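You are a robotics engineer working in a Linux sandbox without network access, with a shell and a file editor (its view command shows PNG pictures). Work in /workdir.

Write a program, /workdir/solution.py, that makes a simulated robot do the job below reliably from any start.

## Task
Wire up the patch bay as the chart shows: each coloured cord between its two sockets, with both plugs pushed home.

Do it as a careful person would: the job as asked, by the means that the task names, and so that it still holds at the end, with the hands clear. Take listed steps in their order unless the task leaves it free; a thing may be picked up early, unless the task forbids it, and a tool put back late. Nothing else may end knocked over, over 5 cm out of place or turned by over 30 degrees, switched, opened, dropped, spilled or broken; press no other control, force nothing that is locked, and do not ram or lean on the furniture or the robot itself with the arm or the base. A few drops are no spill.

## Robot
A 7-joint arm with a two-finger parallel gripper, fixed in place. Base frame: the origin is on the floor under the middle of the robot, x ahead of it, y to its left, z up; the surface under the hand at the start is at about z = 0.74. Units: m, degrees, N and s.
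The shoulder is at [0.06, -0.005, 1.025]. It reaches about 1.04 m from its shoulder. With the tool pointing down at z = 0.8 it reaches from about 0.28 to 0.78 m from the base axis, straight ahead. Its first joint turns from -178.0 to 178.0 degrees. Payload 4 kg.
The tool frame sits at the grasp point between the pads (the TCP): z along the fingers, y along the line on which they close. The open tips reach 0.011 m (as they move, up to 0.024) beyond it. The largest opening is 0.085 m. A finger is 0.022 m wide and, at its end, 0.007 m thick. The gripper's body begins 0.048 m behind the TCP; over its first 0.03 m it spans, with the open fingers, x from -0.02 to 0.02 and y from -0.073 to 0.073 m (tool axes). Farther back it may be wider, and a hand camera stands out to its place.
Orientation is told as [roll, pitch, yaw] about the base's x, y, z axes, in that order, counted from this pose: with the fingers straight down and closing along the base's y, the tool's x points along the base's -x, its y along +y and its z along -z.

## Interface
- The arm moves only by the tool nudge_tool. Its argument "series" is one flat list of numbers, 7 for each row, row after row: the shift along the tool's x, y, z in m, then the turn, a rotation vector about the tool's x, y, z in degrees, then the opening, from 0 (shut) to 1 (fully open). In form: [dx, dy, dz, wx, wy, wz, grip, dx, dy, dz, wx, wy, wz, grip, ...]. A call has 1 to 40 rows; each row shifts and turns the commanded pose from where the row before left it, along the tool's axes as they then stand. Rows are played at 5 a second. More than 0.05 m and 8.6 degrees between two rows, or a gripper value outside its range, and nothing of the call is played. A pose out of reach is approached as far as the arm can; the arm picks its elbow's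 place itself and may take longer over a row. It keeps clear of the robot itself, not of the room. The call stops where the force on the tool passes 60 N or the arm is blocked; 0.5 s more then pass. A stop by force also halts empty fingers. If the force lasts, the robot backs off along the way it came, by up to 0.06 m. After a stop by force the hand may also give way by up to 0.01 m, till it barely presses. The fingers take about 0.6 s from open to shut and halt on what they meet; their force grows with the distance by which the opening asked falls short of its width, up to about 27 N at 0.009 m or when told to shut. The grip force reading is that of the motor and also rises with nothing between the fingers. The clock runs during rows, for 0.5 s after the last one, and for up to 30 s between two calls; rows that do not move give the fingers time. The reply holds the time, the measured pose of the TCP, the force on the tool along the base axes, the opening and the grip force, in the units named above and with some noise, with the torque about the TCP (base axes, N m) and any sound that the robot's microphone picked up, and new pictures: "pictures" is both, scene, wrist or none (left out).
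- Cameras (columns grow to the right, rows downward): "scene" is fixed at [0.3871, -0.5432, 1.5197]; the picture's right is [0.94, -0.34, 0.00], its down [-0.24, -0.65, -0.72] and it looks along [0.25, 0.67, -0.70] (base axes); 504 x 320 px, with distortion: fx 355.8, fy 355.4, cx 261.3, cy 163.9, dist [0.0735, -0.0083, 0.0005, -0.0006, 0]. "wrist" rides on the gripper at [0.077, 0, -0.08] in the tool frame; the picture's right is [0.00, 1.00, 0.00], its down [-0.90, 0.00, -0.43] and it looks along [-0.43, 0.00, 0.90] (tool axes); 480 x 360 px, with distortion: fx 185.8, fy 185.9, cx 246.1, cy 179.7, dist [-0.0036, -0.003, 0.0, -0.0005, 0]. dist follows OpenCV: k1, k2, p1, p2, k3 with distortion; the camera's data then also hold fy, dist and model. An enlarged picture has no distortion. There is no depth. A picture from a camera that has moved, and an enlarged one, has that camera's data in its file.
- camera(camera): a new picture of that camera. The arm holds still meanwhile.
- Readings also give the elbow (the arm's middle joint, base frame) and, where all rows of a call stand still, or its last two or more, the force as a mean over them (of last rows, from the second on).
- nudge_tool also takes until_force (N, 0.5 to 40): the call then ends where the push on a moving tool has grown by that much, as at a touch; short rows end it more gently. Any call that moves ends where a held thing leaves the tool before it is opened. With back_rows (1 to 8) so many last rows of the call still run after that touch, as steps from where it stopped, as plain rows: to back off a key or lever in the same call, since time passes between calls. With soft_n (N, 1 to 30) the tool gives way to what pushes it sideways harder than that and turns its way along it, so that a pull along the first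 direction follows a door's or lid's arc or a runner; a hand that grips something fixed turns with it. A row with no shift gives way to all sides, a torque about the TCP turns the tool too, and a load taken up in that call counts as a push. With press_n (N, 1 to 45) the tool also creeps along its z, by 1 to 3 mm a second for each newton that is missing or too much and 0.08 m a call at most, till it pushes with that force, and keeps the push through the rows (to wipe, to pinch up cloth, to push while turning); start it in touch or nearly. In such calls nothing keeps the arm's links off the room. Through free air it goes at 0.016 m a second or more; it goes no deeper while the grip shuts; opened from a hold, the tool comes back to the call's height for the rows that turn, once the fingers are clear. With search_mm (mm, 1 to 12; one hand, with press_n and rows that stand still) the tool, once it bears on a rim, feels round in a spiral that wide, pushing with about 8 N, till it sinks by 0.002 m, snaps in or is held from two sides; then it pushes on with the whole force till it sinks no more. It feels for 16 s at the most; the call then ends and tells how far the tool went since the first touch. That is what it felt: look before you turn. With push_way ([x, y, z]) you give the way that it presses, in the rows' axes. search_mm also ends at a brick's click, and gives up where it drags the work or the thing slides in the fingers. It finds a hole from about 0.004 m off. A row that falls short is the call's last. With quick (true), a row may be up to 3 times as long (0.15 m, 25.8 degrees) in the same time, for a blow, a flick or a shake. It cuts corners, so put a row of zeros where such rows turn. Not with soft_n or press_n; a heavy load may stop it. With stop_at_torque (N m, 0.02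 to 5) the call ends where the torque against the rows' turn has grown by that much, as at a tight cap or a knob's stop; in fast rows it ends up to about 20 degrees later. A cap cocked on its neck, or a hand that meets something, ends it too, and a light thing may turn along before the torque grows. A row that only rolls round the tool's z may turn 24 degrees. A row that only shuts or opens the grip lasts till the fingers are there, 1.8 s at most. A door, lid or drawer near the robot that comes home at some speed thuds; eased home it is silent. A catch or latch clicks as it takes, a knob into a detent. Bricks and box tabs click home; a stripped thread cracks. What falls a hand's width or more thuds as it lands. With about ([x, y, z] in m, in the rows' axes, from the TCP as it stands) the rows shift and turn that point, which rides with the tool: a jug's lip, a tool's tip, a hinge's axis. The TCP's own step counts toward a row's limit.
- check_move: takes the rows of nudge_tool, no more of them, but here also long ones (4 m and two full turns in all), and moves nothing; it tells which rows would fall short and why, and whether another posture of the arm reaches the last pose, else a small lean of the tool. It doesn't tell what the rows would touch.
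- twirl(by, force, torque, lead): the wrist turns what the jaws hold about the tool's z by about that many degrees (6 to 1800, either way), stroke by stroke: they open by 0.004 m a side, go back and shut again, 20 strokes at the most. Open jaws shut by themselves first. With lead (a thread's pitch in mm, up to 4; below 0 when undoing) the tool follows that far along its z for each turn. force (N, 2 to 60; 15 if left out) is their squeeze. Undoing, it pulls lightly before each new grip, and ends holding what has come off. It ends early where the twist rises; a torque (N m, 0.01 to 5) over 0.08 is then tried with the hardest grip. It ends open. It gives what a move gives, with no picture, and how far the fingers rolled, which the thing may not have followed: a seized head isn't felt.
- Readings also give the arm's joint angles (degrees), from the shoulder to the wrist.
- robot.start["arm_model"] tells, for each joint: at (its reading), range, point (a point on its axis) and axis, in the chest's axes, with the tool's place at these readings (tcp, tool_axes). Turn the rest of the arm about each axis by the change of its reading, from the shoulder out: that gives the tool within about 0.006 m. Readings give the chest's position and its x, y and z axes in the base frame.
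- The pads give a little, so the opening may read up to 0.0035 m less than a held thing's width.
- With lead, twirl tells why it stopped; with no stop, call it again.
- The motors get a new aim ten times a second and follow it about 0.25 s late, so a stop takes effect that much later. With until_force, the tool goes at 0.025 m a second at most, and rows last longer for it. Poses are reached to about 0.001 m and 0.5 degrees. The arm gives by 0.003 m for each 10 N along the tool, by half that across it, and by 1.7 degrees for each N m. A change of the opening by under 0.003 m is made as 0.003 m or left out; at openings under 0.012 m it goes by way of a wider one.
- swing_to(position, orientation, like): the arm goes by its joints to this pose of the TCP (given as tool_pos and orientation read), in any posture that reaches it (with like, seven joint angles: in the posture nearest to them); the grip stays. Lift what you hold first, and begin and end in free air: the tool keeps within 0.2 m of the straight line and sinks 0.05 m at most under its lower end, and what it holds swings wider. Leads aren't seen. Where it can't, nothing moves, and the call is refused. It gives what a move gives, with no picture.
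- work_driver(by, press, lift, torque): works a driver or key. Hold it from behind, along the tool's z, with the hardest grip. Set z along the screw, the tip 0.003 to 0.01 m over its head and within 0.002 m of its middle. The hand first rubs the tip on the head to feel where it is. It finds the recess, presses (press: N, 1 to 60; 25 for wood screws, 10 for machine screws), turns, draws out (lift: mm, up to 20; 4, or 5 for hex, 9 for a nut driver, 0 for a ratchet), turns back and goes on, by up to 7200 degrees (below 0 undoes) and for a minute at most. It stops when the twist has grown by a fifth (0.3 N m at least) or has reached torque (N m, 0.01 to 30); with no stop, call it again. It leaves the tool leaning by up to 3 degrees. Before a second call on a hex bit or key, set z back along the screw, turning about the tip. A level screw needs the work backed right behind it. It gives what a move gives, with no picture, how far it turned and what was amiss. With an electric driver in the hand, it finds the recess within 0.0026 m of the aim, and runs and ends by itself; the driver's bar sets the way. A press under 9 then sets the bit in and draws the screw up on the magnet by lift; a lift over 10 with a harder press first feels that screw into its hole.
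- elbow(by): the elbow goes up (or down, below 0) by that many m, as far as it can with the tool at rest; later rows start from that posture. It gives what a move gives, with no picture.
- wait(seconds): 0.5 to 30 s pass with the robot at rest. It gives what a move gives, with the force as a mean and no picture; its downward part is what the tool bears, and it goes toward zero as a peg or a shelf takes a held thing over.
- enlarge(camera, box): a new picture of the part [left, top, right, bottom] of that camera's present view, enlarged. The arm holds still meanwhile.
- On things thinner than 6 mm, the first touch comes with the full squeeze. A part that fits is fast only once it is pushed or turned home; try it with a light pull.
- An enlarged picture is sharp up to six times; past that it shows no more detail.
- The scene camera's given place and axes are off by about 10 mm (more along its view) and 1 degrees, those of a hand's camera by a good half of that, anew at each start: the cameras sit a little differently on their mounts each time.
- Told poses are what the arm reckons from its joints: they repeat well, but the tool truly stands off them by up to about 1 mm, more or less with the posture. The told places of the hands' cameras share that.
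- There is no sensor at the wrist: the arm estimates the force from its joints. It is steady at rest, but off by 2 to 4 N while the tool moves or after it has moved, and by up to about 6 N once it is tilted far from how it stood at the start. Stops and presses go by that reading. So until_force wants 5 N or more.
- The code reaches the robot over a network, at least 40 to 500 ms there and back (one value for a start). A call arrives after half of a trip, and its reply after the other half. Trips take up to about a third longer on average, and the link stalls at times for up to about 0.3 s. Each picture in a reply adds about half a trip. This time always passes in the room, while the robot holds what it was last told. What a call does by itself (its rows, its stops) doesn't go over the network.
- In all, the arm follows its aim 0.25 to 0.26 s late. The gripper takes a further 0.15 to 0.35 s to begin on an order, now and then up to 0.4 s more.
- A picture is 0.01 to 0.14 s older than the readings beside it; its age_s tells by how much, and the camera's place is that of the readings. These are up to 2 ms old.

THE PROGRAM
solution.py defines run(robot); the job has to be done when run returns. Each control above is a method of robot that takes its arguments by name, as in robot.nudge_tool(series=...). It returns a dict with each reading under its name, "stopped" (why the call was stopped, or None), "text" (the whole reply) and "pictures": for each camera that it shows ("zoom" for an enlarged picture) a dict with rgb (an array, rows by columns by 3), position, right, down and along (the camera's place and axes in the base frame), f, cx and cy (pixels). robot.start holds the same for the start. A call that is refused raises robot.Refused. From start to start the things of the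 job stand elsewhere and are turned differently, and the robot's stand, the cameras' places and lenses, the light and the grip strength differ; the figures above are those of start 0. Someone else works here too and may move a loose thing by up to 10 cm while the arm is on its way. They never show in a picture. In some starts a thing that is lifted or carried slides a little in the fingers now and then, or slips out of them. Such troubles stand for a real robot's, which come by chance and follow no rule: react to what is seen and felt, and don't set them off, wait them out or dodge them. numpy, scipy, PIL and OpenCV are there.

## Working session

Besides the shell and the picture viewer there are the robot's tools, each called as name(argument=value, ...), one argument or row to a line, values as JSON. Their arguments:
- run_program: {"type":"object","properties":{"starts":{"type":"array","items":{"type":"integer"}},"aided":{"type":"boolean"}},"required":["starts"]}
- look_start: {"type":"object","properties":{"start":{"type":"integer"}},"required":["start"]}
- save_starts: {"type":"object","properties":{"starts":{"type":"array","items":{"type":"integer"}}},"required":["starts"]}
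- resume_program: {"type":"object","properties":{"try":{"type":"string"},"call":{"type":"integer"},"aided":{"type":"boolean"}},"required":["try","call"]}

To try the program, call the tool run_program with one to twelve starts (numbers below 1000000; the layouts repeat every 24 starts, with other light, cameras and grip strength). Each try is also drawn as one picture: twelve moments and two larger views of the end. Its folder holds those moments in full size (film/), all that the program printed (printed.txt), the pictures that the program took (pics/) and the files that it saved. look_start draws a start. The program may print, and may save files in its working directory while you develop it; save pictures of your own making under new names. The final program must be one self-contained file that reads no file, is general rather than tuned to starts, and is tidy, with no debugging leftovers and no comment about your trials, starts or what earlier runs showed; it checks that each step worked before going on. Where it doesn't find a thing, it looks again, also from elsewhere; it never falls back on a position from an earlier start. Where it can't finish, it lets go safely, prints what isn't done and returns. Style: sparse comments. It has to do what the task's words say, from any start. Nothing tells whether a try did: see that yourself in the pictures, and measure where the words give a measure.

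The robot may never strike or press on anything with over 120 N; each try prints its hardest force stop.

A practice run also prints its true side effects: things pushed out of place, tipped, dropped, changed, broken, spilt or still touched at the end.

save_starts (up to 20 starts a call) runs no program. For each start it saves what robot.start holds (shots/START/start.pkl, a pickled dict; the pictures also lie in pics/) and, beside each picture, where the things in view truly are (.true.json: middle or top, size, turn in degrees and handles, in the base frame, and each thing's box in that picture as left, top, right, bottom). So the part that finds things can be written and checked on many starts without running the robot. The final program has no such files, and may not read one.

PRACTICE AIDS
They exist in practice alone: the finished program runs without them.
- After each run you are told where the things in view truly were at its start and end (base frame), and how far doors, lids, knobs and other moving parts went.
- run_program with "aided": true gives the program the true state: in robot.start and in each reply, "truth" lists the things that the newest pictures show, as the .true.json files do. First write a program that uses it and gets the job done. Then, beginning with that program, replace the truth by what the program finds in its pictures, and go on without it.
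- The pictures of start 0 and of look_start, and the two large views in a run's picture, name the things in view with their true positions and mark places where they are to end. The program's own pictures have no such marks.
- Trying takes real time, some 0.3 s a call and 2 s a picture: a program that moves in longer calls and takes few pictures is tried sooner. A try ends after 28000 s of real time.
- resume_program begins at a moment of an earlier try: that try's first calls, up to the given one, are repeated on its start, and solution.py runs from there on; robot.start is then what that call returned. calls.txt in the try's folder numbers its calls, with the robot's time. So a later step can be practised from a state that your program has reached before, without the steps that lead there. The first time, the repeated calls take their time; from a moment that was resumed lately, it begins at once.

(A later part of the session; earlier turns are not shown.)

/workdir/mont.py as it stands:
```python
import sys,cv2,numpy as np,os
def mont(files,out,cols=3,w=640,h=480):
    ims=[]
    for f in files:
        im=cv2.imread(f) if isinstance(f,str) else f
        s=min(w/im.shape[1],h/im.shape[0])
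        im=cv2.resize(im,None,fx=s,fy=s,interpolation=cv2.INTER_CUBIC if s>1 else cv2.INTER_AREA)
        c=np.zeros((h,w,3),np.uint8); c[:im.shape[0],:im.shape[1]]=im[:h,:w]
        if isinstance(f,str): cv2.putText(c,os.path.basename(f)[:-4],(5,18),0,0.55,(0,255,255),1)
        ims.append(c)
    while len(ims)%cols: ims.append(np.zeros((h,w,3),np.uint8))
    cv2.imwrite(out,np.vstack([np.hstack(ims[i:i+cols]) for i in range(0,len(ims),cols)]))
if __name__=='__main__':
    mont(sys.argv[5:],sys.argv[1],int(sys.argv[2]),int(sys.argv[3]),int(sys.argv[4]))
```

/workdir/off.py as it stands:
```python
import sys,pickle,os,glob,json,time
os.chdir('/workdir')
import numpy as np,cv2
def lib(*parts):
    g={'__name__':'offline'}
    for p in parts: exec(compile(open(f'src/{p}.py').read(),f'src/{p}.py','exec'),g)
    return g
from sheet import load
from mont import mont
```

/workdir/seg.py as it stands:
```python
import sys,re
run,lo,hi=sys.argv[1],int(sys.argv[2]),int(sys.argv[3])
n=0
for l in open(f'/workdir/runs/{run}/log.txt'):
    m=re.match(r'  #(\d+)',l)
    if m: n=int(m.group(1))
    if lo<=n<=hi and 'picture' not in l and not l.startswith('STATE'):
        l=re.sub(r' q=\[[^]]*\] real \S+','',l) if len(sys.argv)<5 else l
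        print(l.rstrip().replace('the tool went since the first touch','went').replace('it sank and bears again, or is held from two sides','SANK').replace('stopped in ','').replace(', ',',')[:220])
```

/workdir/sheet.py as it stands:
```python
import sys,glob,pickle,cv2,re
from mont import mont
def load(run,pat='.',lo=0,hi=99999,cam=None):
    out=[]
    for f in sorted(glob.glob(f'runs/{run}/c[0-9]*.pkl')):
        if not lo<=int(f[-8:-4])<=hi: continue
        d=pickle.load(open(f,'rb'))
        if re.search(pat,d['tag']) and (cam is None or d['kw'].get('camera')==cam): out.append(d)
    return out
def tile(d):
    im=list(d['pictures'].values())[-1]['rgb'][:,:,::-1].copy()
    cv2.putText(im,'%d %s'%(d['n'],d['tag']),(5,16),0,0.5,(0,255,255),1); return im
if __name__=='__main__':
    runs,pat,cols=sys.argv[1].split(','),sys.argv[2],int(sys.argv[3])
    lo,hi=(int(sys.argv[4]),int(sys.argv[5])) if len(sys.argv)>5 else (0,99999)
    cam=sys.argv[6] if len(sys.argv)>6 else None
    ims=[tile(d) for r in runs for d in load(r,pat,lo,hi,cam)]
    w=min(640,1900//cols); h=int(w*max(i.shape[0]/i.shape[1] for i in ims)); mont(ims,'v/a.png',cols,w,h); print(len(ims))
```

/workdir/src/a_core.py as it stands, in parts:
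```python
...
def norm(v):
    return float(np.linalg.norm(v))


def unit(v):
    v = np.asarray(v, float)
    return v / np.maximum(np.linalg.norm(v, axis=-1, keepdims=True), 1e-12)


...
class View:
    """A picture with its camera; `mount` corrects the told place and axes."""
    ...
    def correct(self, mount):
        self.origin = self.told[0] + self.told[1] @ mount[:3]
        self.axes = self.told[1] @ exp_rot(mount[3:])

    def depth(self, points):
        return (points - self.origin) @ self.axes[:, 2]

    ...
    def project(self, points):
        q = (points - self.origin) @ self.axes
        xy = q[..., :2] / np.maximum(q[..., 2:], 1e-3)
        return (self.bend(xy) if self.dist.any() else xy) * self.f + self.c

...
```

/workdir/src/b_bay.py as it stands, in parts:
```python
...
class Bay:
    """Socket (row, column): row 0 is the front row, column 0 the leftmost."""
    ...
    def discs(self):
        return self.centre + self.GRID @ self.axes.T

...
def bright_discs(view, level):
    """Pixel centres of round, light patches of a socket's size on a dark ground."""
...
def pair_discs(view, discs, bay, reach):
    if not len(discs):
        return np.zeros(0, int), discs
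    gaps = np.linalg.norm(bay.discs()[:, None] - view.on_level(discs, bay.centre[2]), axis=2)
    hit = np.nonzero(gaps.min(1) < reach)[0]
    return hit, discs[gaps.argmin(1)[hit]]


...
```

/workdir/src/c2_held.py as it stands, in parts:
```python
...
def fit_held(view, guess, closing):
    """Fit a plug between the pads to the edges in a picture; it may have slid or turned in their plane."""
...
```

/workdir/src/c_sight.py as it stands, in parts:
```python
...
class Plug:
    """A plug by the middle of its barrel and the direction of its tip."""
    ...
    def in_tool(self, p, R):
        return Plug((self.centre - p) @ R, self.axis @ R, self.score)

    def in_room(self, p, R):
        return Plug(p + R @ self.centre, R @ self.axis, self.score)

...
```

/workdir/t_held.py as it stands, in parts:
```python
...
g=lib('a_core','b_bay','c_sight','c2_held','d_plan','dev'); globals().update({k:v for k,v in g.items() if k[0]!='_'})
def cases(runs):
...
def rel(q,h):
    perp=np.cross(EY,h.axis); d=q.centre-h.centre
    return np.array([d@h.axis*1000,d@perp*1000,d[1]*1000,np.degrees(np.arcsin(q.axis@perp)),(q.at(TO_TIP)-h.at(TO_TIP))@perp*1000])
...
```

```bash
cd /workdir; python3 t_held.py 012_start23,012_start4,012_start0,012_start19,008_start14,008_start23,008_start0,008_start4 hover | grep -v "None"
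```

```text
012_start23 137 hover red     0.59 fit [ 1.8 -0.7  1.2  0.9  0.1] true [ 0.4  1.9  0.  -0.8  1.2] 0.9s
012_start23 240 hover green   0.58 fit [ 3.9 -1.6  0.5  1.7 -0.1] true [ 3.4 -1.9  2.2  0.4 -1.5] 0.8s
012_start23 263 hover green   0.44 fit [4.3 2.  1.2 4.1 5.6] true [ 2.6  4.  -0.2  2.6  6.2] 0.7s
012_start23 396 hover white   0.46 fit [ -1.    1.7   1.2 -12.5  -9. ] true [-0.9  0.5 -0.6  0.4  0.9] 0.7s
012_start23 470 hover orange  0.44 fit [ 0.9 -0.4  0.9 10.9  8.9] true [-0.6  0.6 -0.6 -0.4  0.3] 0.8s
012_start23 583 hover orange  0.58 fit [ 2.4  1.3 -0.8  0.6  1.9] true [ 2.7 -0.8  1.   0.3 -0.5] 0.8s
012_start23 621 hover purple  0.58 fit [ 3.1  1.   0.6 -0.4  0.7] true [ 3.5 -2.   1.6 -0.1 -2.1] 0.8s
012_start23 663 hover purple  0.58 fit [ 1.7  4.5 -0.3 -6.  -0.6] true [ 2.2 -1.  -0.8 -0.1 -1.1] 0.9s
012_start4 90 hover red     0.63 fit [ 5.5 -1.8  1.   3.   0.8] true [ 3.8 -1.4  0.3  0.8 -0.7] 0.7s
012_start4 195 hover green   0.64 fit [ 2.2 -1.1 -0.3  3.1  1.5] true [ 0.6  0.2 -0.1 -0.4 -0.1] 0.8s
012_start4 357 hover white   0.60 fit [ 2.  -0.3  0.8  0.  -0.3] true [ 0.9 -0.4 -0.7  0.6  0.1] 0.6s
012_start4 420 hover orange  0.44 fit [ -1.3   9.8  -0.5 -13.6  -1.9] true [ 2.1 -0.4 -0.7 -0.3 -0.7] 0.6s
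012_start4 484 hover purple  0.60 fit [ 2.3 -0.5 -0.4  2.2  1.4] true [ 0.7  0.5 -0.7  0.3  0.8] 0.6s
012_start0 58 hover red     0.68 fit [ 0.7  2.3 -0.7 -0.7  1.7] true [ 1.1 -0.5 -0.9  0.3 -0.2] 0.6s
012_start0 82 hover red     0.69 fit [ 2.3 -0.8  1.   1.6  0.6] true [ 1.5 -1.2 -0.4  0.8 -0.5] 0.6s
012_start0 287 hover green   0.55 fit [-4.2 -0.8  0.5 -8.3 -7.9] true [-5.7  1.7 -0.7 -6.2 -3.7] 0.6s
012_start0 409 hover white   0.53 fit [-1.2 -0.1  1.  -6.  -5.3] true [-0.6 -0.2  0.3  0.2  0. ] 0.6s
012_start0 475 hover orange  0.69 fit [0.5 0.3 0.4 1.1 1.3] true [ 0.2 -0.6  0.1  0.1 -0.5] 0.7s
012_start0 502 hover orange  0.61 fit [ 0.1  2.  -0.3 -1.1  1. ] true [-0.3  0.6  1.3  1.6  2. ] 0.7s
012_start0 544 hover purple  0.71 fit [ 0.9  1.9  0.1 -0.4  1.5] true [ 1.9 -0.3  0.7  0.1 -0.3] 0.6s
012_start19 57 hover red     0.65 fit [2.4 1.4 1.6 1.1 2.3] true [ 1.6  0.6 -0.9  0.2  0.8] 0.7s
012_start19 185 hover green   0.66 fit [3.2 1.  2.  0.6 1.5] true [2.1 0.  0.1 0.2 0.2] 0.6s
012_start19 208 hover green   0.60 fit [ 1.  -2.5  1.   7.2  3.7] true [-0.3 -0.5 -0.5 -3.6 -3.6] 0.6s
012_start19 335 hover white   0.45 fit [-0.5  3.3 -0.8 -2.6  1.1] true [-0.2  1.2  1.  -0.4  0.9] 0.6s
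012_start19 399 hover orange  0.58 fit [1.5 1.  1.  5.3 5.6] true [ 0.1  0.1 -0.1  0.1  0.2] 0.6s
012_start19 464 hover purple  0.67 fit [ 2.6  0.9  1.7 -0.6  0.4] true [ 1.5  0.1 -0.8  0.4  0.4] 0.6s
008_start14 58 hover red     0.63 fit [ 2.1  0.4  0.2 -0.2  0.2] true [ 1.2  0.2  0.2 -0.4 -0.1] 0.6s
008_start14 84 hover red     0.64 fit [0.8 1.8 0.3 1.5 3.1] true [ 1.4  0.2  0.2 -0.7 -0.5] 0.6s
008_start14 186 hover green   0.62 fit [ 2.  -0.2 -0.4  1.1  0.8] true [ 1.7  0.2 -0.4 -0.2  0. ] 0.7s
008_start23 207 hover green   0.58 fit [ 0.6  2.2  1.  -1.7  0.7] true [ 0.2  2.1 -0.1  0.6  2.6] 0.9s
008_start23 229 hover green   0.58 fit [ 2.6 -0.9  0.7  2.6  1.3] true [ 1.5  0.2  3.1 -0.3 -0.1] 0.8s
008_start0 59 hover red     0.68 fit [1.4 0.5 1.2 0.3 0.7] true [ 1.  -0.   0.6  0.4  0.3] 1.0s
008_start0 83 hover red     0.68 fit [ 0.5  1.2 -0.3  1.5  2.4] true [ 0.2  0.4 -0.8  0.8  1.1] 0.8s
008_start0 224 hover green   0.64 fit [0.7 1.9 1.1 0.  1.9] true [ 0.4  0.1  0.5 -0.4 -0.3] 0.6s
008_start0 275 hover green   0.63 fit [ 1.8 -0.1 -0.5  1.7  1.3] true [ 0.8 -0.  -0.7  0.2  0.1] 0.9s
008_start4 63 hover red     0.60 fit [ 2.6 -0.   0.9  0.9  0.7] true [ 1.5 -0.3  0.   0.2 -0.2] 0.8s
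008_start4 85 hover red     0.57 fit [ 1.3  2.5 -0.5 -2.2  0.7] true [-0.6  2.5 -1.3  1.4  3.7] 0.9s
008_start4 209 hover green   0.60 fit [3.  0.9 0.6 1.2 1.9] true [ 2.9 -0.1 -0.8  0.4  0.2] 0.8s
008_start4 248 hover green   0.66 fit [ 2.2 -0.4  0.2  2.5  1.7] true [ 1.   1.1 -0.7 -0.2  1. ] 1.0s
median [0.79 0.44 0.58 0.66 1.16] mad [0.91 1.17 0.88 1.83 1.2 ] max [ 3.4 10.2  2.4 13.3  9.9]
```

```bash
cd /workdir; cat > t_fine.py <<'E'
from t_held import *
runs='012_start23,012_start4,012_start0,012_start19,008_start14,008_start23,008_start0,008_start4'.split(',')
if not os.path.exists('v/fine.pkl'):
    out=[]
    for run,n,tag,view,p,R,h,t in cases(runs):
        if t is None or abs(rel(t,h)[3])>1.1: continue
        w=fit_held(view,h.in_room(p,R),R[:,1])
        if abs(rel(w.in_tool(p,R),h)[3])<3.5 and w.score>0.5: out.append((run,n,w.centre,w.axis))
    pickle.dump(out,open('v/fine.pkl','wb'))
F={(r,n):Plug(c,a) for r,n,c,a in pickle.load(open('v/fine.pkl','rb'))}
cs=[c for c in cases(runs) if c[:2] in F]
print(len(cs))
EDGES,ACROSS=g['EDGES'],g['ACROSS']
def offsets(view,w,img,reach=0.0007):
    across=unit(np.cross(w.axis,w.centre-view.origin)); fr=np.array([w.axis,across,np.cross(w.axis,across)])
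    ts=np.linspace(-reach,reach,29)
    E=np.stack([np.stack([np.interp(np.linspace(0,7,22),range(8),e[:,k]) for k in range(3)],-1) for e in EDGES])
    uv=view.project(w.centre+(E[None]+ts[:,None,None,None]*ACROSS)@fr)
    v=cv2.remap(img,np.float32(uv.reshape(len(ts),-1,2)),None,cv2.INTER_CUBIC,borderMode=cv2.BORDER_REPLICATE).reshape(len(ts),*E.shape)
    d=np.linalg.norm(v[2:]-v[:-2],axis=-1)
    d=(d/(d.max(0)+0.03)).mean(-1)
    k=d.argmax(0); return ts[1:-1][k],d.max(0),(k>0)&(k<len(d)-1)
if __name__=='__main__':
  for name,fn in (('log',lambda x:np.log(x+12)),('sqrt',lambda x:np.sqrt(x+5)/5),('lin',lambda x:x/100),('sq',lambda x:(x/140)**1.6)):
    O={'held':[],'hover':[]}
    for run,n,tag,view,p,R,h,t in cs:
        w=F[run,n]; q=w.in_tool(p,R)
        # keep the bearing of the fit, take depth and pitch from the truth
        tt=Plug(t.centre*[1,0,1],unit(h.axis+t.axis)*[1,0,1]).in_room(p,R)
        img=cv2.GaussianBlur(fn(view.rgb.astype(np.float32)),(0,0),0.7)
        o,s,ok=offsets(view,w,img)
        O[tag.split()[0]].append(np.where(ok,o,np.nan)*1000)
    print(name)
    for k,o in O.items():
        o=np.array(o); o=np.c_[o[:,:7],(o[:,7:13]-o[:,13:])/2]
        print('  ',k.ljust(5),'med',np.nanmedian(o,0).round(2),'\n         mad',(1.48*np.nanmean(np.minimum(abs(o-np.nanmedian(o,0)),0.3),0)).round(2))
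E
python3 t_fine.py
```

```text
60
log
   held  med [ 0.    0.    0.    0.    0.    0.    0.05  0.02  0.02  0.05 -0.03 -0.08
 -0.07] 
         mad [0.09 0.07 0.1  0.11 0.12 0.16 0.2  0.09 0.1  0.17 0.13 0.09 0.11]
   hover med [-0.05 -0.1   0.1   0.05  0.    0.    0.03  0.03  0.07 -0.07 -0.07 -0.07
  0.05] 
         mad [0.15 0.14 0.1  0.15 0.15 0.17 0.22 0.14 0.12 0.19 0.12 0.11 0.14]
sqrt
   held  med [ 0.    0.    0.    0.    0.05  0.    0.05  0.03  0.02  0.05 -0.03 -0.07
 -0.03] 
         mad [0.09 0.05 0.08 0.12 0.12 0.16 0.19 0.1  0.08 0.16 0.12 0.1  0.1 ]
   hover med [-0.05 -0.05  0.1   0.05  0.05  0.    0.03  0.05  0.07 -0.07 -0.05 -0.07
  0.05] 
         mad [0.15 0.13 0.11 0.15 0.16 0.18 0.22 0.12 0.11 0.2  0.13 0.11 0.13]
lin
   held  med [ 0.05  0.    0.    0.    0.05  0.    0.    0.05  0.03  0.05 -0.02 -0.05
 -0.03] 
         mad [0.09 0.06 0.07 0.13 0.11 0.16 0.21 0.1  0.08 0.16 0.12 0.1  0.09]
   hover med [-0.05 -0.05  0.05  0.05  0.05  0.    0.    0.05  0.07 -0.08 -0.03 -0.05
  0.06] 
         mad [0.15 0.12 0.11 0.15 0.13 0.18 0.22 0.12 0.1  0.19 0.13 0.1  0.13]
sq
   held  med [ 0.05  0.05  0.    0.05  0.05  0.    0.05  0.08  0.05  0.02 -0.02 -0.07
  0.03] 
         mad [0.1  0.07 0.07 0.13 0.1  0.16 0.2  0.07 0.07 0.16 0.14 0.13 0.08]
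   hover med [-0.05  0.    0.05  0.    0.1   0.    0.    0.07  0.07 -0.1   0.   -0.02
  0.07] 
         mad [0.15 0.11 0.11 0.13 0.14 0.17 0.23 0.1  0.09 0.19 0.12 0.11 0.12]
```

```bash
cd /workdir; grep -h "^CAL" runs/0*/log.txt; python3 - <<'E'
from off import *
g=lib('a_core','b_bay','c_sight','d_plan','dev'); globals().update({k:v for k,v in g.items() if k[0]!='_'})
for run in ['012_start0','012_start4','012_start19','012_start23','008_start23','008_start14']:
    ds=load(run,'^cal'); 
    names={t['name'] for d in load(run,'^(cal|over|chart)') for t in d['truth'] or []}
    b=[t for d in load(run,'^(cal|over|chart)') for t in d['truth'] or [] if 'bay' in t['name']][:1]
    print(run,len(ds),b, {k:v for k,v in ds[0]['pictures']['wrist'].items() if k in('f','fy','cx','cy','dist','model')})
E
grep -h "^bay\|BAY" runs/012_start23/log.txt | head -60 | tr '\n' ';'; python3 sheet.py 012_start23 '^cal' 3
```

```text
CAL [-0.0003 -0.0069 -0.0096  0.0036  0.0135  0.0084] [0.5776 0.2361 0.785 ] -0.45 6 0.06
CAL [-0.0026  0.0039 -0.0013 -0.0025  0.0086 -0.0025] [0.5782 0.2377 0.7849] 1.18 6 0.08
CAL [ 0.0002 -0.0009 -0.0185 -0.0035 -0.0214  0.0084] [0.5781 0.0289 0.7845] -3.88 6 0.15
CAL [-0.005   0.0018  0.0049 -0.0099  0.0041  0.0218] [0.6073 0.0328 0.7845] -0.6 6 0.07
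CAL [-0.0003 -0.0069 -0.0096  0.0036  0.0135  0.0084] [0.5776 0.2361 0.785 ] -0.45 6 0.06
CAL [ 0.0037  0.0001 -0.01   -0.002   0.0011 -0.0009] [0.633  0.1781 0.7845] 1.1 6 0.07
CAL [ 0.0003 -0.0008 -0.0186 -0.0033 -0.0217  0.0091] [0.5781 0.0289 0.7846] -3.93 6 0.16
CAL [-0.005   0.0019  0.005  -0.0093  0.0041  0.0217] [0.6074 0.0328 0.7845] -0.6 6 0.08
012_start0 6 [] {'f': 185.8, 'cx': 246.1, 'cy': 179.7, 'fy': 185.9, 'dist': array([-0.0036, -0.003 ,  0.    , -0.0005,  0.    ]), 'model': 'radial'}
012_start4 6 [] {'f': 185.8, 'cx': 246.1, 'cy': 179.7, 'fy': 185.9, 'dist': array([-0.0036, -0.003 ,  0.    , -0.0005,  0.    ]), 'model': 'radial'}
012_start19 6 [] {'f': 185.8, 'cx': 246.1, 'cy': 179.7, 'fy': 185.9, 'dist': array([-0.0036, -0.003 ,  0.    , -0.0005,  0.    ]), 'model': 'radial'}
012_start23 6 [] {'f': 185.8, 'cx': 246.1, 'cy': 179.7, 'fy': 185.9, 'dist': array([-0.0036, -0.003 ,  0.    , -0.0005,  0.    ]), 'model': 'radial'}
008_start23 6 [] {'f': 185.8, 'cx': 246.1, 'cy': 179.7, 'fy': 185.9, 'dist': array([-0.0036, -0.003 ,  0.    , -0.0005,  0.    ]), 'model': 'radial'}
008_start14 6 [] {'f': 185.8, 'cx': 246.1, 'cy': 179.7, 'fy': 185.9, 'dist': array([-0.0036, -0.003 ,  0.    , -0.0005,  0.    ]), 'model': 'radial'}
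bay 0.82 [ 4. -1.] 0.0;bay 0.52 [-1. -0.] 0.5;bay 0.49 [-4. -1.] 0.5;bay 0.53 [-4. -1.] 0.0;bay 0.52 [-4. -1.] 0.5;bay 0.52 [-4. -1.] 0.0;bay 0.45 [-4. -1.] 0.5;bay 0.74 [-1.  1.] 0.0;bay 0.43 [-7. -1.] 0.0;BAY MOVED;bay 0.61 [4. 1.] -0.5;BAY MOVED;bay 0.79 [4. 1.] 0.5;bay 0.26 [1. 1.] 1.0;bay 0.71 [ 8. -1.] 0.5;BAY MOVED;bay 0.71 [-4.  2.] 0.0;BAY MOVED;bay 0.58 [-4. -2.] 0.0;bay 0.63 [-1. -1.] 0.0;bay 0.59 [ 4. -2.] 0.0;bay 0.73 [ 1. -0.] 0.0;bay 0.62 [-4. -2.] 0.0;bay 0.58 [-4. -2.] 0.0;bay 0.63 [-1. -1.] 0.0;bay 0.54 [-4. -2.] 0.0;bay 0.48 [-1. -1.] 0.0;bay 0.67 [4. 0.] 0.0;bay 0.46 [-2. -0.] 0.5;BAY MOVED;bay 0.39 [-4. -1.] -0.5;bay 0.53 [-0. -1.] -0.5;bay 0.62 [ 4. -0.] -0.5;bay 0.63 [ 4. -1.] -0.5;bay 0.64 [ 3. -1.] -0.5;bay 0.59 [ 2. -2.] -0.5;bay 0.47 [2. 1.] -0.5;bay 0.44 [ 2. -1.] -1.0;bay 0.64 [ 4.  -2.1] -1.0;BAY MOVED;bay 0.54 [-1.  3.] 0.0;BAY MOVED;bay 0.41 [ 4.1 -2.9] 1.0;BAY MOVED;bay 0.55 [-3.  2.] -0.5;BAY MOVED;bay 0.52 [-4. -2.] -0.5;bay 0.51 [-4. -2.] -0.5;bay 0.5 [-1.  1.] -0.5;bay 0.5 [-4. -2.] -0.5;bay 0.21 [0. 0.] 0.0;bay 0.34 [ 4. -1.] 0.0;bay 0.4 [ 3. -1.] -0.5;bay 0.4 [ 3. -1.] 0.0;bay 0.29 [ 4. -2.] 0.0;bay 0.42 [-1.  1.] -0.5;bay 0.53 [-4. -1.] -0.5;BAY MOVED;bay 0.45 [ 2. -0.] 0.0;bay 0.49 [4. 0.] 0.5;6
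```

View /workdir/v/a.png

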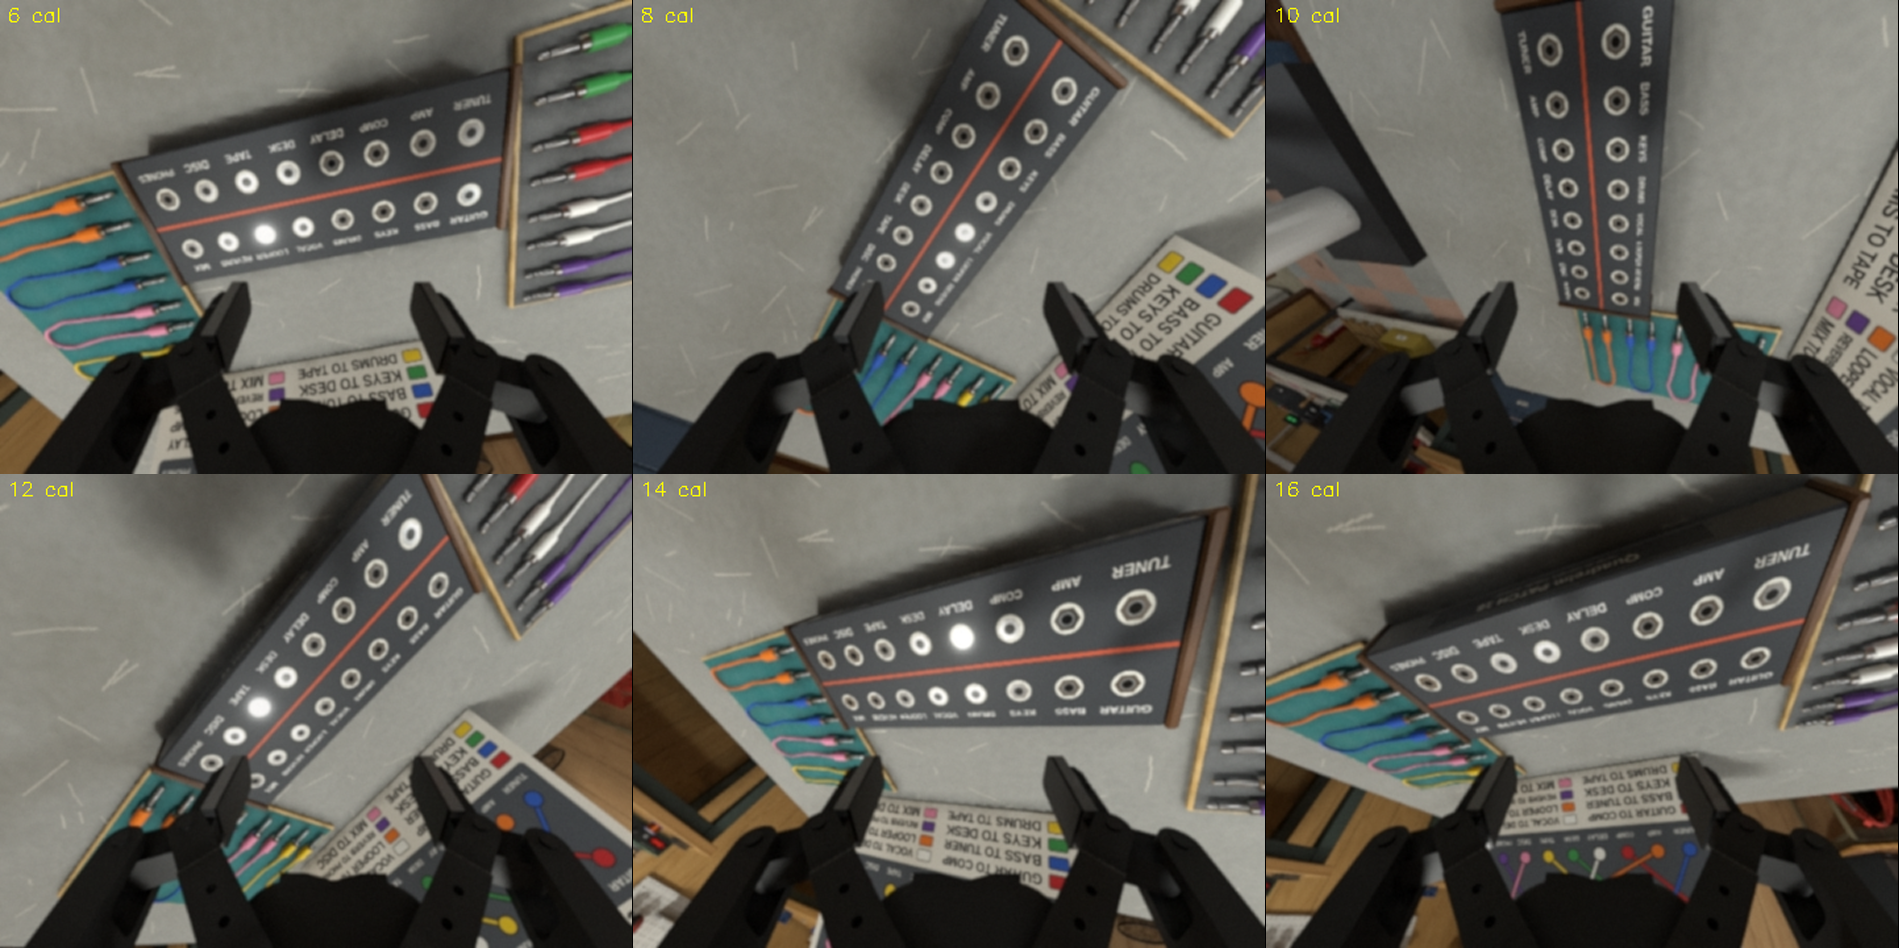

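```bash
cd /workdir; cat > t_cal.py <<'E'
from off import *
g=lib('a_core','b_bay','c_sight','d_plan','dev'); globals().update({k:v for k,v in g.items() if k[0]!='_'})
np.set_printoptions(suppress=True,linewidth=200)
for run in sys.argv[1].split(','):
    ds=load(run,'^(cal|over|bay)',0,int(sys.argv[2])); ctx=[d['ctx'] for d in ds if d['ctx']][0]; bay=Bay(*ctx['bay'])
    views=[(d,View(list(d['pictures'].values())[-1],ctx['mount'])) for d in ds]
    pairs=[pair_discs(v,bright_discs(v,bay.centre[2]),bay,0.008) for d,v in views]
    keep=[i for i,p in enumerate(pairs) if len(p[0])>=8]; views=[views[i] for i in keep]; pairs=[pairs[i] for i in keep]
    base=[(v.f.copy(),v.c.copy()) for d,v in views]
    def misses(x,use,split=False):
        model=Bay(x[6:9],x[9]).discs(); out=[x[:3]/0.05,x[3:6]/0.1,x[10:]*10]
        for i in use:
            v=views[i][1]; v.correct(x[:6])
            if len(x)>10: v.f=base[i][0]*(1+x[10]); 
            else: v.f=base[i][0]
            out.append(((v.project(model[pairs[i][0]])-pairs[i][1])*185.8/v.f[0]).ravel())
        return out[3:] if split else np.concatenate(out)
    cal=[i for i,(d,v) in enumerate(views) if d['tag']=='cal']; al=range(len(views))
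    print(run,[(d['n'],d['tag'],len(p[0]),round(float(v.depth(bay.centre)),2),int(d['state']['orientation'][2])) for (d,v),p in zip(views,pairs)])
    for name,use,n in (('cal',cal,0),('cal+f',cal,1),('all',al,0),('all+f',al,1)):
        x=least_squares(misses,np.r_[ctx['mount'],bay.centre,bay.yaw,np.zeros(n)],args=(use,),loss='soft_l1',f_scale=0.4,x_scale='jac').x
        print('  ',name.ljust(6),(x[:9]*1000).round(1),x[9:].round(3),[round(float(np.median(abs(m))),2) for m in misses(x,al,True)])
E
python3 t_cal.py 012_start23,012_start0,012_start4,012_start19 130
```

```text
012_start23 [(3, 'over', 16, 0.42, -19), (4, 'over', 16, 0.42, -19), (6, 'cal', 16, 0.22, -15), (8, 'cal', 15, 0.24, -60), (10, 'cal', 16, 0.26, -95), (12, 'cal', 15, 0.23, -49), (14, 'cal', 16, 0.21, -15), (16, 'cal', 16, 0.2, -20), (47, 'bay', 16, 0.36, 89), (71, 'bay', 11, 0.42, -90), (84, 'bay', 9, 0.41, -90), (97, 'bay', 9, 0.41, -89), (110, 'bay', 9, 0.41, -89), (127, 'bay', 9, 0.43, -89)]
   cal    [  0.3  -0.7 -18.6  -3.2 -21.9   9.2 578.1  28.9 784.7] [-3.94] [0.61, 0.38, 0.1, 0.09, 0.2, 0.25, 0.2, 0.2, 1.91, 1.44, 1.29, 1.35, 1.29, 1.4]
   cal+f  [  0.2  -0.4 -17.5  -2.3 -21.7   9.5 578.1  28.9 784.8] [-3.967 -0.006] [0.67, 0.41, 0.09, 0.09, 0.18, 0.24, 0.22, 0.21, 2.17, 1.28, 1.15, 1.21, 1.15, 1.26]
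   all    [ -2.1  -1.1 -18.9  -4.2 -10.1   3.7 578.2  29.2 784.5] [-3.381] [0.27, 0.34, 0.09, 0.19, 0.11, 0.38, 0.31, 0.25, 0.2, 0.09, 0.07, 0.15, 0.07, 0.05]
   all+f  [ -1.9  -0.8 -18.   -3.8 -10.4   3.7 578.4  29.1 784.6] [-3.394 -0.004] [0.27, 0.27, 0.11, 0.15, 0.1, 0.34, 0.3, 0.27, 0.24, 0.05, 0.06, 0.13, 0.07, 0.04]
012_start0 [(2, 'over', 16, 0.39, -19), (3, 'over', 16, 0.39, -19), (5, 'cal', 16, 0.21, -15), (7, 'cal', 16, 0.23, -60), (9, 'cal', 14, 0.22, -95), (11, 'cal', 16, 0.22, -50), (13, 'cal', 16, 0.2, -15), (15, 'cal', 16, 0.19, -20), (46, 'bay', 16, 0.35, 89), (56, 'bay', 10, 0.17, 75), (72, 'bay', 13, 0.42, -89), (80, 'bay', 11, 0.26, -45), (110, 'bay', 10, 0.44, -90), (118, 'bay', 12, 0.35, -60)]
   cal    [ -0.3  -6.9  -9.6   3.6  13.5   8.4 577.6 236.1 785. ] [-0.453] [0.14, 0.08, 0.06, 0.04, 0.07, 0.04, 0.11, 0.06, 0.18, 0.16, 0.32, 0.09, 0.18, 0.09]
   cal+f  [ -0.3  -6.8  -9.5   3.7  13.6   8.3 577.6 236.1 785. ] [-0.452 -0.   ] [0.15, 0.09, 0.06, 0.05, 0.07, 0.05, 0.11, 0.06, 0.18, 0.16, 0.28, 0.09, 0.18, 0.09]
   all    [ -0.3  -6.8  -9.8   3.8  13.5   7.3 577.5 236.2 785.2] [-0.423] [0.17, 0.09, 0.06, 0.03, 0.13, 0.04, 0.09, 0.06, 0.05, 0.13, 0.19, 0.11, 0.05, 0.08]
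   all+f  [ -0.3  -6.8  -9.7   3.8  13.5   7.3 577.5 236.2 785.2] [-0.426 -0.   ] [0.17, 0.1, 0.07, 0.03, 0.13, 0.04, 0.09, 0.06, 0.07, 0.11, 0.18, 0.1, 0.06, 0.08]
012_start4 [(4, 'over', 16, 0.42, -20), (5, 'over', 16, 0.42, -20), (7, 'cal', 16, 0.2, -14), (9, 'cal', 15, 0.22, -60), (11, 'cal', 14, 0.23, -95), (13, 'cal', 15, 0.21, -50), (15, 'cal', 16, 0.19, -15), (17, 'cal', 16, 0.19, -20), (50, 'bay', 16, 0.33, 90), (80, 'bay', 10, 0.41, -90), (88, 'bay', 16, 0.29, -75), (127, 'bay', 12, 0.34, -75)]
   cal    [ -5.    1.9   5.   -9.3   4.1  21.7 607.4  32.8 784.5] [-0.598] [0.26, 0.09, 0.08, 0.08, 0.04, 0.08, 0.11, 0.07, 0.44, 0.3, 0.1, 0.16]
   cal+f  [ -5.    2.    5.3  -9.2   4.2  21.8 607.4  32.8 784.6] [-0.604 -0.002] [0.27, 0.07, 0.08, 0.08, 0.05, 0.08, 0.09, 0.07, 0.5, 0.22, 0.11, 0.17]
   all    [ -5.5   2.    5.   -9.6   6.5  21.2 607.4  32.8 784.5] [-0.535] [0.09, 0.1, 0.12, 0.08, 0.04, 0.06, 0.11, 0.09, 0.1, 0.07, 0.06, 0.06]
   all+f  [ -5.5   2.    5.1  -9.6   6.5  21.2 607.5  32.8 784.6] [-0.537 -0.   ] [0.09, 0.1, 0.12, 0.08, 0.04, 0.06, 0.11, 0.08, 0.1, 0.05, 0.06, 0.06]
012_start19 [(3, 'over', 16, 0.42, -20), (4, 'over', 16, 0.42, -20), (6, 'cal', 16, 0.22, -15), (8, 'cal', 16, 0.24, -60), (10, 'cal', 13, 0.21, -95), (12, 'cal', 15, 0.23, -50), (14, 'cal', 16, 0.21, -14), (16, 'cal', 16, 0.2, -19), (47, 'bay', 16, 0.35, 90), (55, 'bay', 10, 0.17, 76), (70, 'bay', 12, 0.34, -135), (78, 'bay', 12, 0.28, 121), (108, 'bay', 11, 0.43, -90), (116, 'bay', 12, 0.35, -59)]
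   cal    [  3.7   0.1 -10.   -2.    1.1  -0.9 633.  178.1 784.5] [1.101] [0.17, 0.1, 0.07, 0.07, 0.07, 0.08, 0.06, 0.07, 0.11, 0.14, 0.08, 0.3, 0.15, 0.14]
   cal+f  [  3.6   0.2  -9.7  -1.9   1.3  -1.  633.  178.1 784.6] [ 1.11  -0.002] [0.18, 0.15, 0.07, 0.07, 0.08, 0.08, 0.06, 0.07, 0.07, 0.15, 0.13, 0.3, 0.26, 0.13]
   all    [  3.5   0.3 -10.4  -2.3   1.    0.1 632.9 177.9 784.8] [1.041] [0.12, 0.04, 0.13, 0.05, 0.03, 0.07, 0.1, 0.1, 0.08, 0.12, 0.1, 0.13, 0.08, 0.12]
   all+f  [  3.5   0.3 -10.   -2.1   0.9   0.1 632.9 177.9 784.9] [ 1.036 -0.002] [0.13, 0.05, 0.11, 0.05, 0.05, 0.07, 0.12, 0.09, 0.09, 0.1, 0.08, 0.12, 0.09, 0.13]
```

```bash
cd /workdir; for r in 0 4 19 23; do echo START $r; awk '/^  #/{n=$1} /^==|TROUBLE|HOOKED|60 N|passed/{print n, substr($0,1,150)}' runs/012_start$r/log.txt | grep -B1 "TROUBLE\|HOOKED\|passed" | grep -v "^--"; done
```

```text
START 0
#127 == blue (1, 1) twin (0, 0) laid False
#140 TROUBLE the plug has moved
#143 == blue (1, 1) twin (0, 0) laid False
#152 TROUBLE the plug has moved
#155 == blue (1, 1) twin (0, 0) laid False
#164 TROUBLE the plug has moved
#250   #250 nu t=615 p=[477, 354, 807] o=[24, 38, -38] F=[1, 1, 1] w=0.0332 q=[-13, 66, -54, 95, 6, 32, 111] real 6/984 stops so far: 1, the hardest at 60 
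#251 TROUBLE the plug has moved
#561   #561 nu t=1379 p=[486, 249, 800] o=[0, 35, 148] F=[-4, -3, 1] w=0.0267 q=[-100, -54, -131, 107, -8, 24, -72] real 4/2518 stops so far: 1, the hardes
#561 TROUBLE the fingers met something beside the plug
#574   #574 nu t=1405 p=[488, 248, 805] o=[0, 20, 144] F=[-3, -2, 0] w=0.0264 q=[-110, -50, -131, 102, -27, 36, -50] real 4/2547 stops so far: 1, the harde
#574 TROUBLE the fingers met something beside the plug
#591   #591 nu t=1456 p=[489, 236, 816] o=[41, 25, -22] F=[1, 0, 1] w=0.0136 q=[14, 48, 20, 108, 105, -65, 27] real 13/2612 stops so far: 1, the hardest at
#591 TROUBLE the way was blocked
START 4
#491 == purple (1, 6) twin (0, 7) laid False
#502 TROUBLE the fingers met something beside the plug
START 19
#192 == green (1, 2) twin (0, 4) laid False
#216 HOOKED 0
#511 == pink (0, 6) twin None laid True
#533 HOOKED 0
#538 HOOKED 1
#543 HOOKED 2
#548 HOOKED 3
START 23
#65 == red (1, 0) twin (0, 2) laid False
#75 TROUBLE the fingers met something beside the plug
#78 == red (1, 0) twin (0, 2) laid False
#88 TROUBLE the fingers met something beside the plug
#91 == red (1, 0) twin (0, 2) laid False
#101 TROUBLE the fingers met something beside the plug
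#403   #403 nu t=931 p=[551, 87, 854] o=[-1, -38, -93] F=[-2, -2, -4] w=0.0213 q=[41, 53, 24, 77, 15, 73, 57] real 6/1632 stops so far: 1, the hardest at 6
#403 HOOKED 0
#489   #489 nu t=1167 p=[506, 32, 810] o=[0, -2, 173] F=[-2, 0, 2] w=0.0292 q=[30, 42, 41, 104, -36, 50, 22] real 3/2237 stops so far: 1, the hardest at 60
#489 TROUBLE the fingers met something beside the plug
#503   #503 nu t=1200 p=[492, 30, 792] o=[0, -20, 8] F=[-2, -1, 1] w=0.0260 q=[49, 54, 72, 130, -94, 54, -88] real 4/2273 stops so far: 1, the hardest at 6
#503 TROUBLE the fingers met something beside the plug
#507   #507 nu t=1205 p=[492, 30, 798] o=[0, -20, 8] F=[-4, 0, 2] w=0.0287 q=[49, 53, 72, 130, -92, 53, -89] real 4/2288 stops so far: 1, the hardest at 60
#507 HOOKED 0
#524   #524 nu t=1252 p=[495, 108, 824] o=[37, 10, -11] F=[-3, -3, 4] w=0.0000 q=[23, 54, 54, 107, -74, 87, -127] real 4/2376 stops so far: 1, the hardest 
#524 TROUBLE the plug slipped out of the fingers
#531   #531 nu t=1267 p=[430, 214, 1022] o=[0, 0, 45] F=[-1, 0, 1] w=0.0281 q=[76, 29, 71, 91, -28, 80, -137] real 1/2386 stops so far: 1, the hardest at 6
#533 TROUBLE there is no clear grasp
#546   #546 nu t=1293 p=[505, 103, 798] o=[-34, -2, 168] F=[-2, -3, 6] w=0.0343 q=[8, 44, 25, 112, -69, 56, 54] real 8/2425 stops so far: 1, the hardest at
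#546 TROUBLE the fingers met something beside the plug
#717   #717 nu t=1724 p=[545, -30, 850] o=[1, 38, 86] F=[-3, -3, -3] w=0.0213 q=[41, 52, 41, 89, 6, 58, -107] real 7/3367 stops so far: 1, the hardest at 6
#717 HOOKED 0
#722   #722 nu t=1730 p=[542, -31, 851] o=[2, 38, 87] F=[-2, -3, -4] w=0.0213 q=[41, 52, 41, 89, 6, 59, -106] real 7/3401 stops so far: 1, the hardest at 6
#722 HOOKED 1
#727   #727 nu t=1737 p=[550, -32, 853] o=[-1, 38, 85] F=[-4, -2, -4] w=0.0213 q=[41, 52, 42, 90, 6, 57, -107] real 9/3437 stops so far: 1, the hardest at 
#727 HOOKED 2
#732   #732 nu t=1745 p=[542, -23, 851] o=[2, 38, 86] F=[-1, -3, -4] w=0.0213 q=[42, 52, 42, 88, 5, 60, -107] real 8/3483 stops so far: 1, the hardest at 6
#732 HOOKED 3
#748   #748 nu t=1780 p=[494, -185, 778] o=[0, 46, 30] F=[-3, 0, 10] w=0.0000 q=[11, 72, 44, 63, -8, 88, -128] real 8/3560 stops so far: 1, the hardest at 
#748 TROUBLE the fingers closed to 0.0000 m
#762   #762 nu t=1816 p=[488, -186, 775] o=[0, 39, 17] F=[-2, -3, 3] w=0.0281 q=[4, 68, 36, 64, -9, 86, -138] real 5/3626 stops so far: 1, the hardest at 6
#762 TROUBLE the fingers met something beside the plug
```

```bash
cd /workdir; sed -i 's/| stops so far.*//; s/stops so far: [0-9]*, the hardest at [0-9]* N//' runs/012_start*/log.txt; grep -B12 -A6 "over 60\|passed 60\|60 N\|force" runs/012_start0/log.txt | grep -v "picture\|STATE" | sed 's/ q=.*real [0-9/]*//' | cut -c1-260 | head -40; echo; python3 seg.py 012_start23 65 135 | grep -v "^wide\|^bay"; python3 - <<'E'
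from sheet import *
ims=[tile(d) for run,lo,hi in(('012_start23',66,76),('012_start23',478,500),('012_start23',500,546),('012_start0',552,575),('012_start4',492,503)) for d in load(run,'above|scene trouble',lo,hi)]
mont(ims,'v/a.png',4,475,340); print(len(ims))
E
```

```text
== red (1,0) twin (0,2) laid False
  #66 nu t=130 p=[505,249,1022] o=[0,0,-90] F=[0,-2,0] w=0.0213
  #69 nu t=133 p=[305,248,1021] o=[0,0,-90] F=[-1,-1,0] w=0.0213
pair 0.90[-105,206,7]149/0  err [-1.2,-4.5,-1.0] 20 (true slope 13)
plan 0 None
plan 68 (0.67,0.0,[0.0017,0.0,0.0172],[1.0,-0.0,0.0],False)
  #72 nu t=138 p=[489,241,798] o=[0,0,-31] F=[0,-1,1] w=0.0272
above 0.89[-102,207,7]149/0 [2.5 0.7 0. ]  err [1.4,-3.9,-1.0] 20 (true slope 13)
  #74 nu t=141 p=[492,242,773] o=[0,0,-31] F=[-1,-2,2] w=0.0272 row 8: TOUCH
  #75 nu t=142 p=[491,242,772] o=[0,0,-31] F=[0,-1,1] w=0.0272 row 2: TOUCH
TROUBLE the fingers met something beside the plug
  #77 nu t=144 p=[492,241,772] o=[0,0,-31] F=[0,-1,1] w=0.0272
  #78 nu t=153 p=[492,242,980] o=[0,0,-31] F=[0,0,1] w=0.0272
== red (1,0) twin (0,2) laid False
  #79 nu t=156 p=[563,224,1021] o=[0,0,-90] F=[-1,-1,0] w=0.0272
  #82 nu t=159 p=[363,224,1022] o=[0,0,-90] F=[-1,0,-1] w=0.0272
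pair 0.91[-106,206,7]154/0  err [-0.9,-5.5,-0.0] 25 (true slope 13)
plan 0 None
plan 70 (0.88,0.0,[-0.0017,-0.0,0.0172],[-1.0,0.0,0.0],False)
  #85 nu t=166 p=[488,240,798] o=[0,0,154] F=[-1,-1,0] w=0.0272
above 0.90[-107,207,7]155/0 [-0.2  1.2  0. ]  err [-1.1,-4.4,-0.0] 24 (true slope 13)
  #87 nu t=169 p=[487,242,773] o=[0,0,154] F=[-1,0,2] w=0.0272 row 8: TOUCH
  #88 nu t=170 p=[488,242,773] o=[0,0,154] F=[-1,-1,1] w=0.0272 row 2: TOUCH
TROUBLE the fingers met something beside the plug
  #90 nu t=172 p=[488,242,773] o=[0,0,154] F=[0,-1,1] w=0.0272
  #91 nu t=181 p=[488,242,980] o=[0,0,154] F=[-1,-1,0] w=0.0272
== red (1,0) twin (0,2) laid False
  #92 nu t=185 p=[561,223,1022] o=[0,0,-90] F=[-1,0,1] w=0.0272
  #95 nu t=188 p=[361,222,1022] o=[0,0,-90] F=[0,-1,1] w=0.0272
pair 0.91[-108,206,7]155/0  err [-1.3,-4.4,-0.3] 23 (true slope 12)
plan 0 None
plan 70 (0.92,0.2,[-0.0001,-0.0,0.0207],[0.94,0.0,0.34],False)
  #98 nu t=195 p=[491,238,801] o=[0,20,-24] F=[-1,-2,2] w=0.0272
above 0.93[-106,207,7]157/0 [1.6 0.9 0. ]  err [0.3,-3.5,-0.3] 21 (true slope 12)
  #100 nu t=198 p=[494,241,775] o=[0,20,-24] F=[0,-1,3] w=0.0272 row 8: TOUCH
  #101 nu t=199 p=[493,239,775] o=[0,20,-25] F=[0,-1,3] w=0.0272 row 2: TOUCH
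TROUBLE the fingers met something beside the plug
  #103 nu t=200 p=[492,239,775] o=[0,20,-25] F=[-1,0,2] w=0.0272
  #104 nu t=209 p=[492,239,980] o=[0,20,-25] F=[-1,-1,0] w=0.0272
== red (1,0) twin (0,2) laid False
  #105 nu t=212 p=[559,223,1022] o=[0,0,-90] F=[-1,-1,0] w=0.0272
  #108 nu t=215 p=[359,223,1022] o=[0,0,-90] F=[-1,-1,0] w=0.0272
pair 0.91[-112,205,7]157/0  err [-0.8,-3.2,1.1] 16 (true slope 9)
plan 0 None
plan 73 (0.93,0.2,[0.0029,-0.0,0.0197],[0.94,-0.0,-0.34],False)
  #111 nu t=221 p=[476,242,800] o=[0,-20,-23] F=[-1,-1,0] w=0.0272
above 0.82[-111,206,7]158/0 [0.9 0.1 0. ]  err [0.1,-3.1,1.1] 14 (true slope 9)
  #113 nu t=224 p=[478,243,768] o=[0,-20,-22] F=[-2,-1,4] w=0.0272
  #114 nu t=225 p=[478,244,768] o=[0,-20,-22] F=[0,0,2] w=0.0139
  #115 nu t=228 p=[478,243,807] o=[0,-20,-23] F=[-1,0,0] w=0.0139
  in hand: believed [ 3.3 -0.  21.1] -20 true [ 5.3  4.  20.7] -29 tip err [ 2.9  6.9 -7.4] z 0.788
  #117 nu t=230 p=[459,250,811] o=[0,-20,-51] F=[0,-1,-1] w=0.0139
  #118 nu t=232 p=[430,280,780] o=[0,-20,-94] F=[0,-1,0] w=0.0139
  #119 nu t=233 p=[430,281,770] o=[0,-20,-94] F=[-1,0,0] w=0.0139
  #120 nu t=235 p=[430,280,770] o=[0,-20,-94] F=[-1,-1,0] w=0.0275
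  #121 nu t=244 p=[430,281,981] o=[0,-20,-94] F=[0,-1,-2] w=0.0275
== red (1,0) twin (0,2) laid True
  #123 nu t=246 p=[506,258,1023] o=[0,0,-90] F=[-1,-1,1] w=0.0275
  #125 nu t=248 p=[306,256,1022] o=[0,0,-90] F=[-1,-1,1] w=0.0275
pair 0.88[-153,230,7]145/0  err [-0.8,-1.9,0.9] 11 (true slope 4)
plan 15 (1.5,1.15,[-0.006,-0.0,0.0195],[0.6,-0.0,0.8],False)
  #128 nu t=255 p=[446,258,799] o=[0,53,-64] F=[-2,-4,4] w=0.0325
above 0.94[-151,230,7]147/0 [ 2.2 -0.2  0. ]  err [1.4,-2.1,0.9] 10 (true slope 4)
  #130 nu t=257 p=[449,257,763] o=[0,53,-64] F=[-2,-3,3] w=0.0325
  #131 nu t=259 p=[449,257,764] o=[0,53,-64] F=[-3,-3,4] w=0.0136
  #132 nu t=261 p=[449,257,804] o=[0,53,-64] F=[-2,-2,3] w=0.0136
  in hand: believed [-5.7 -0.  20.1] 53 true [-4.1  0.1 21.6] 55 tip err [ 3.3 -0.7  1.3] z 0.787
  #134 nu t=275 p=[606,174,929] o=[0,-37,-64] F=[-2,0,-1] w=0.0133
lean 116 37
16
```

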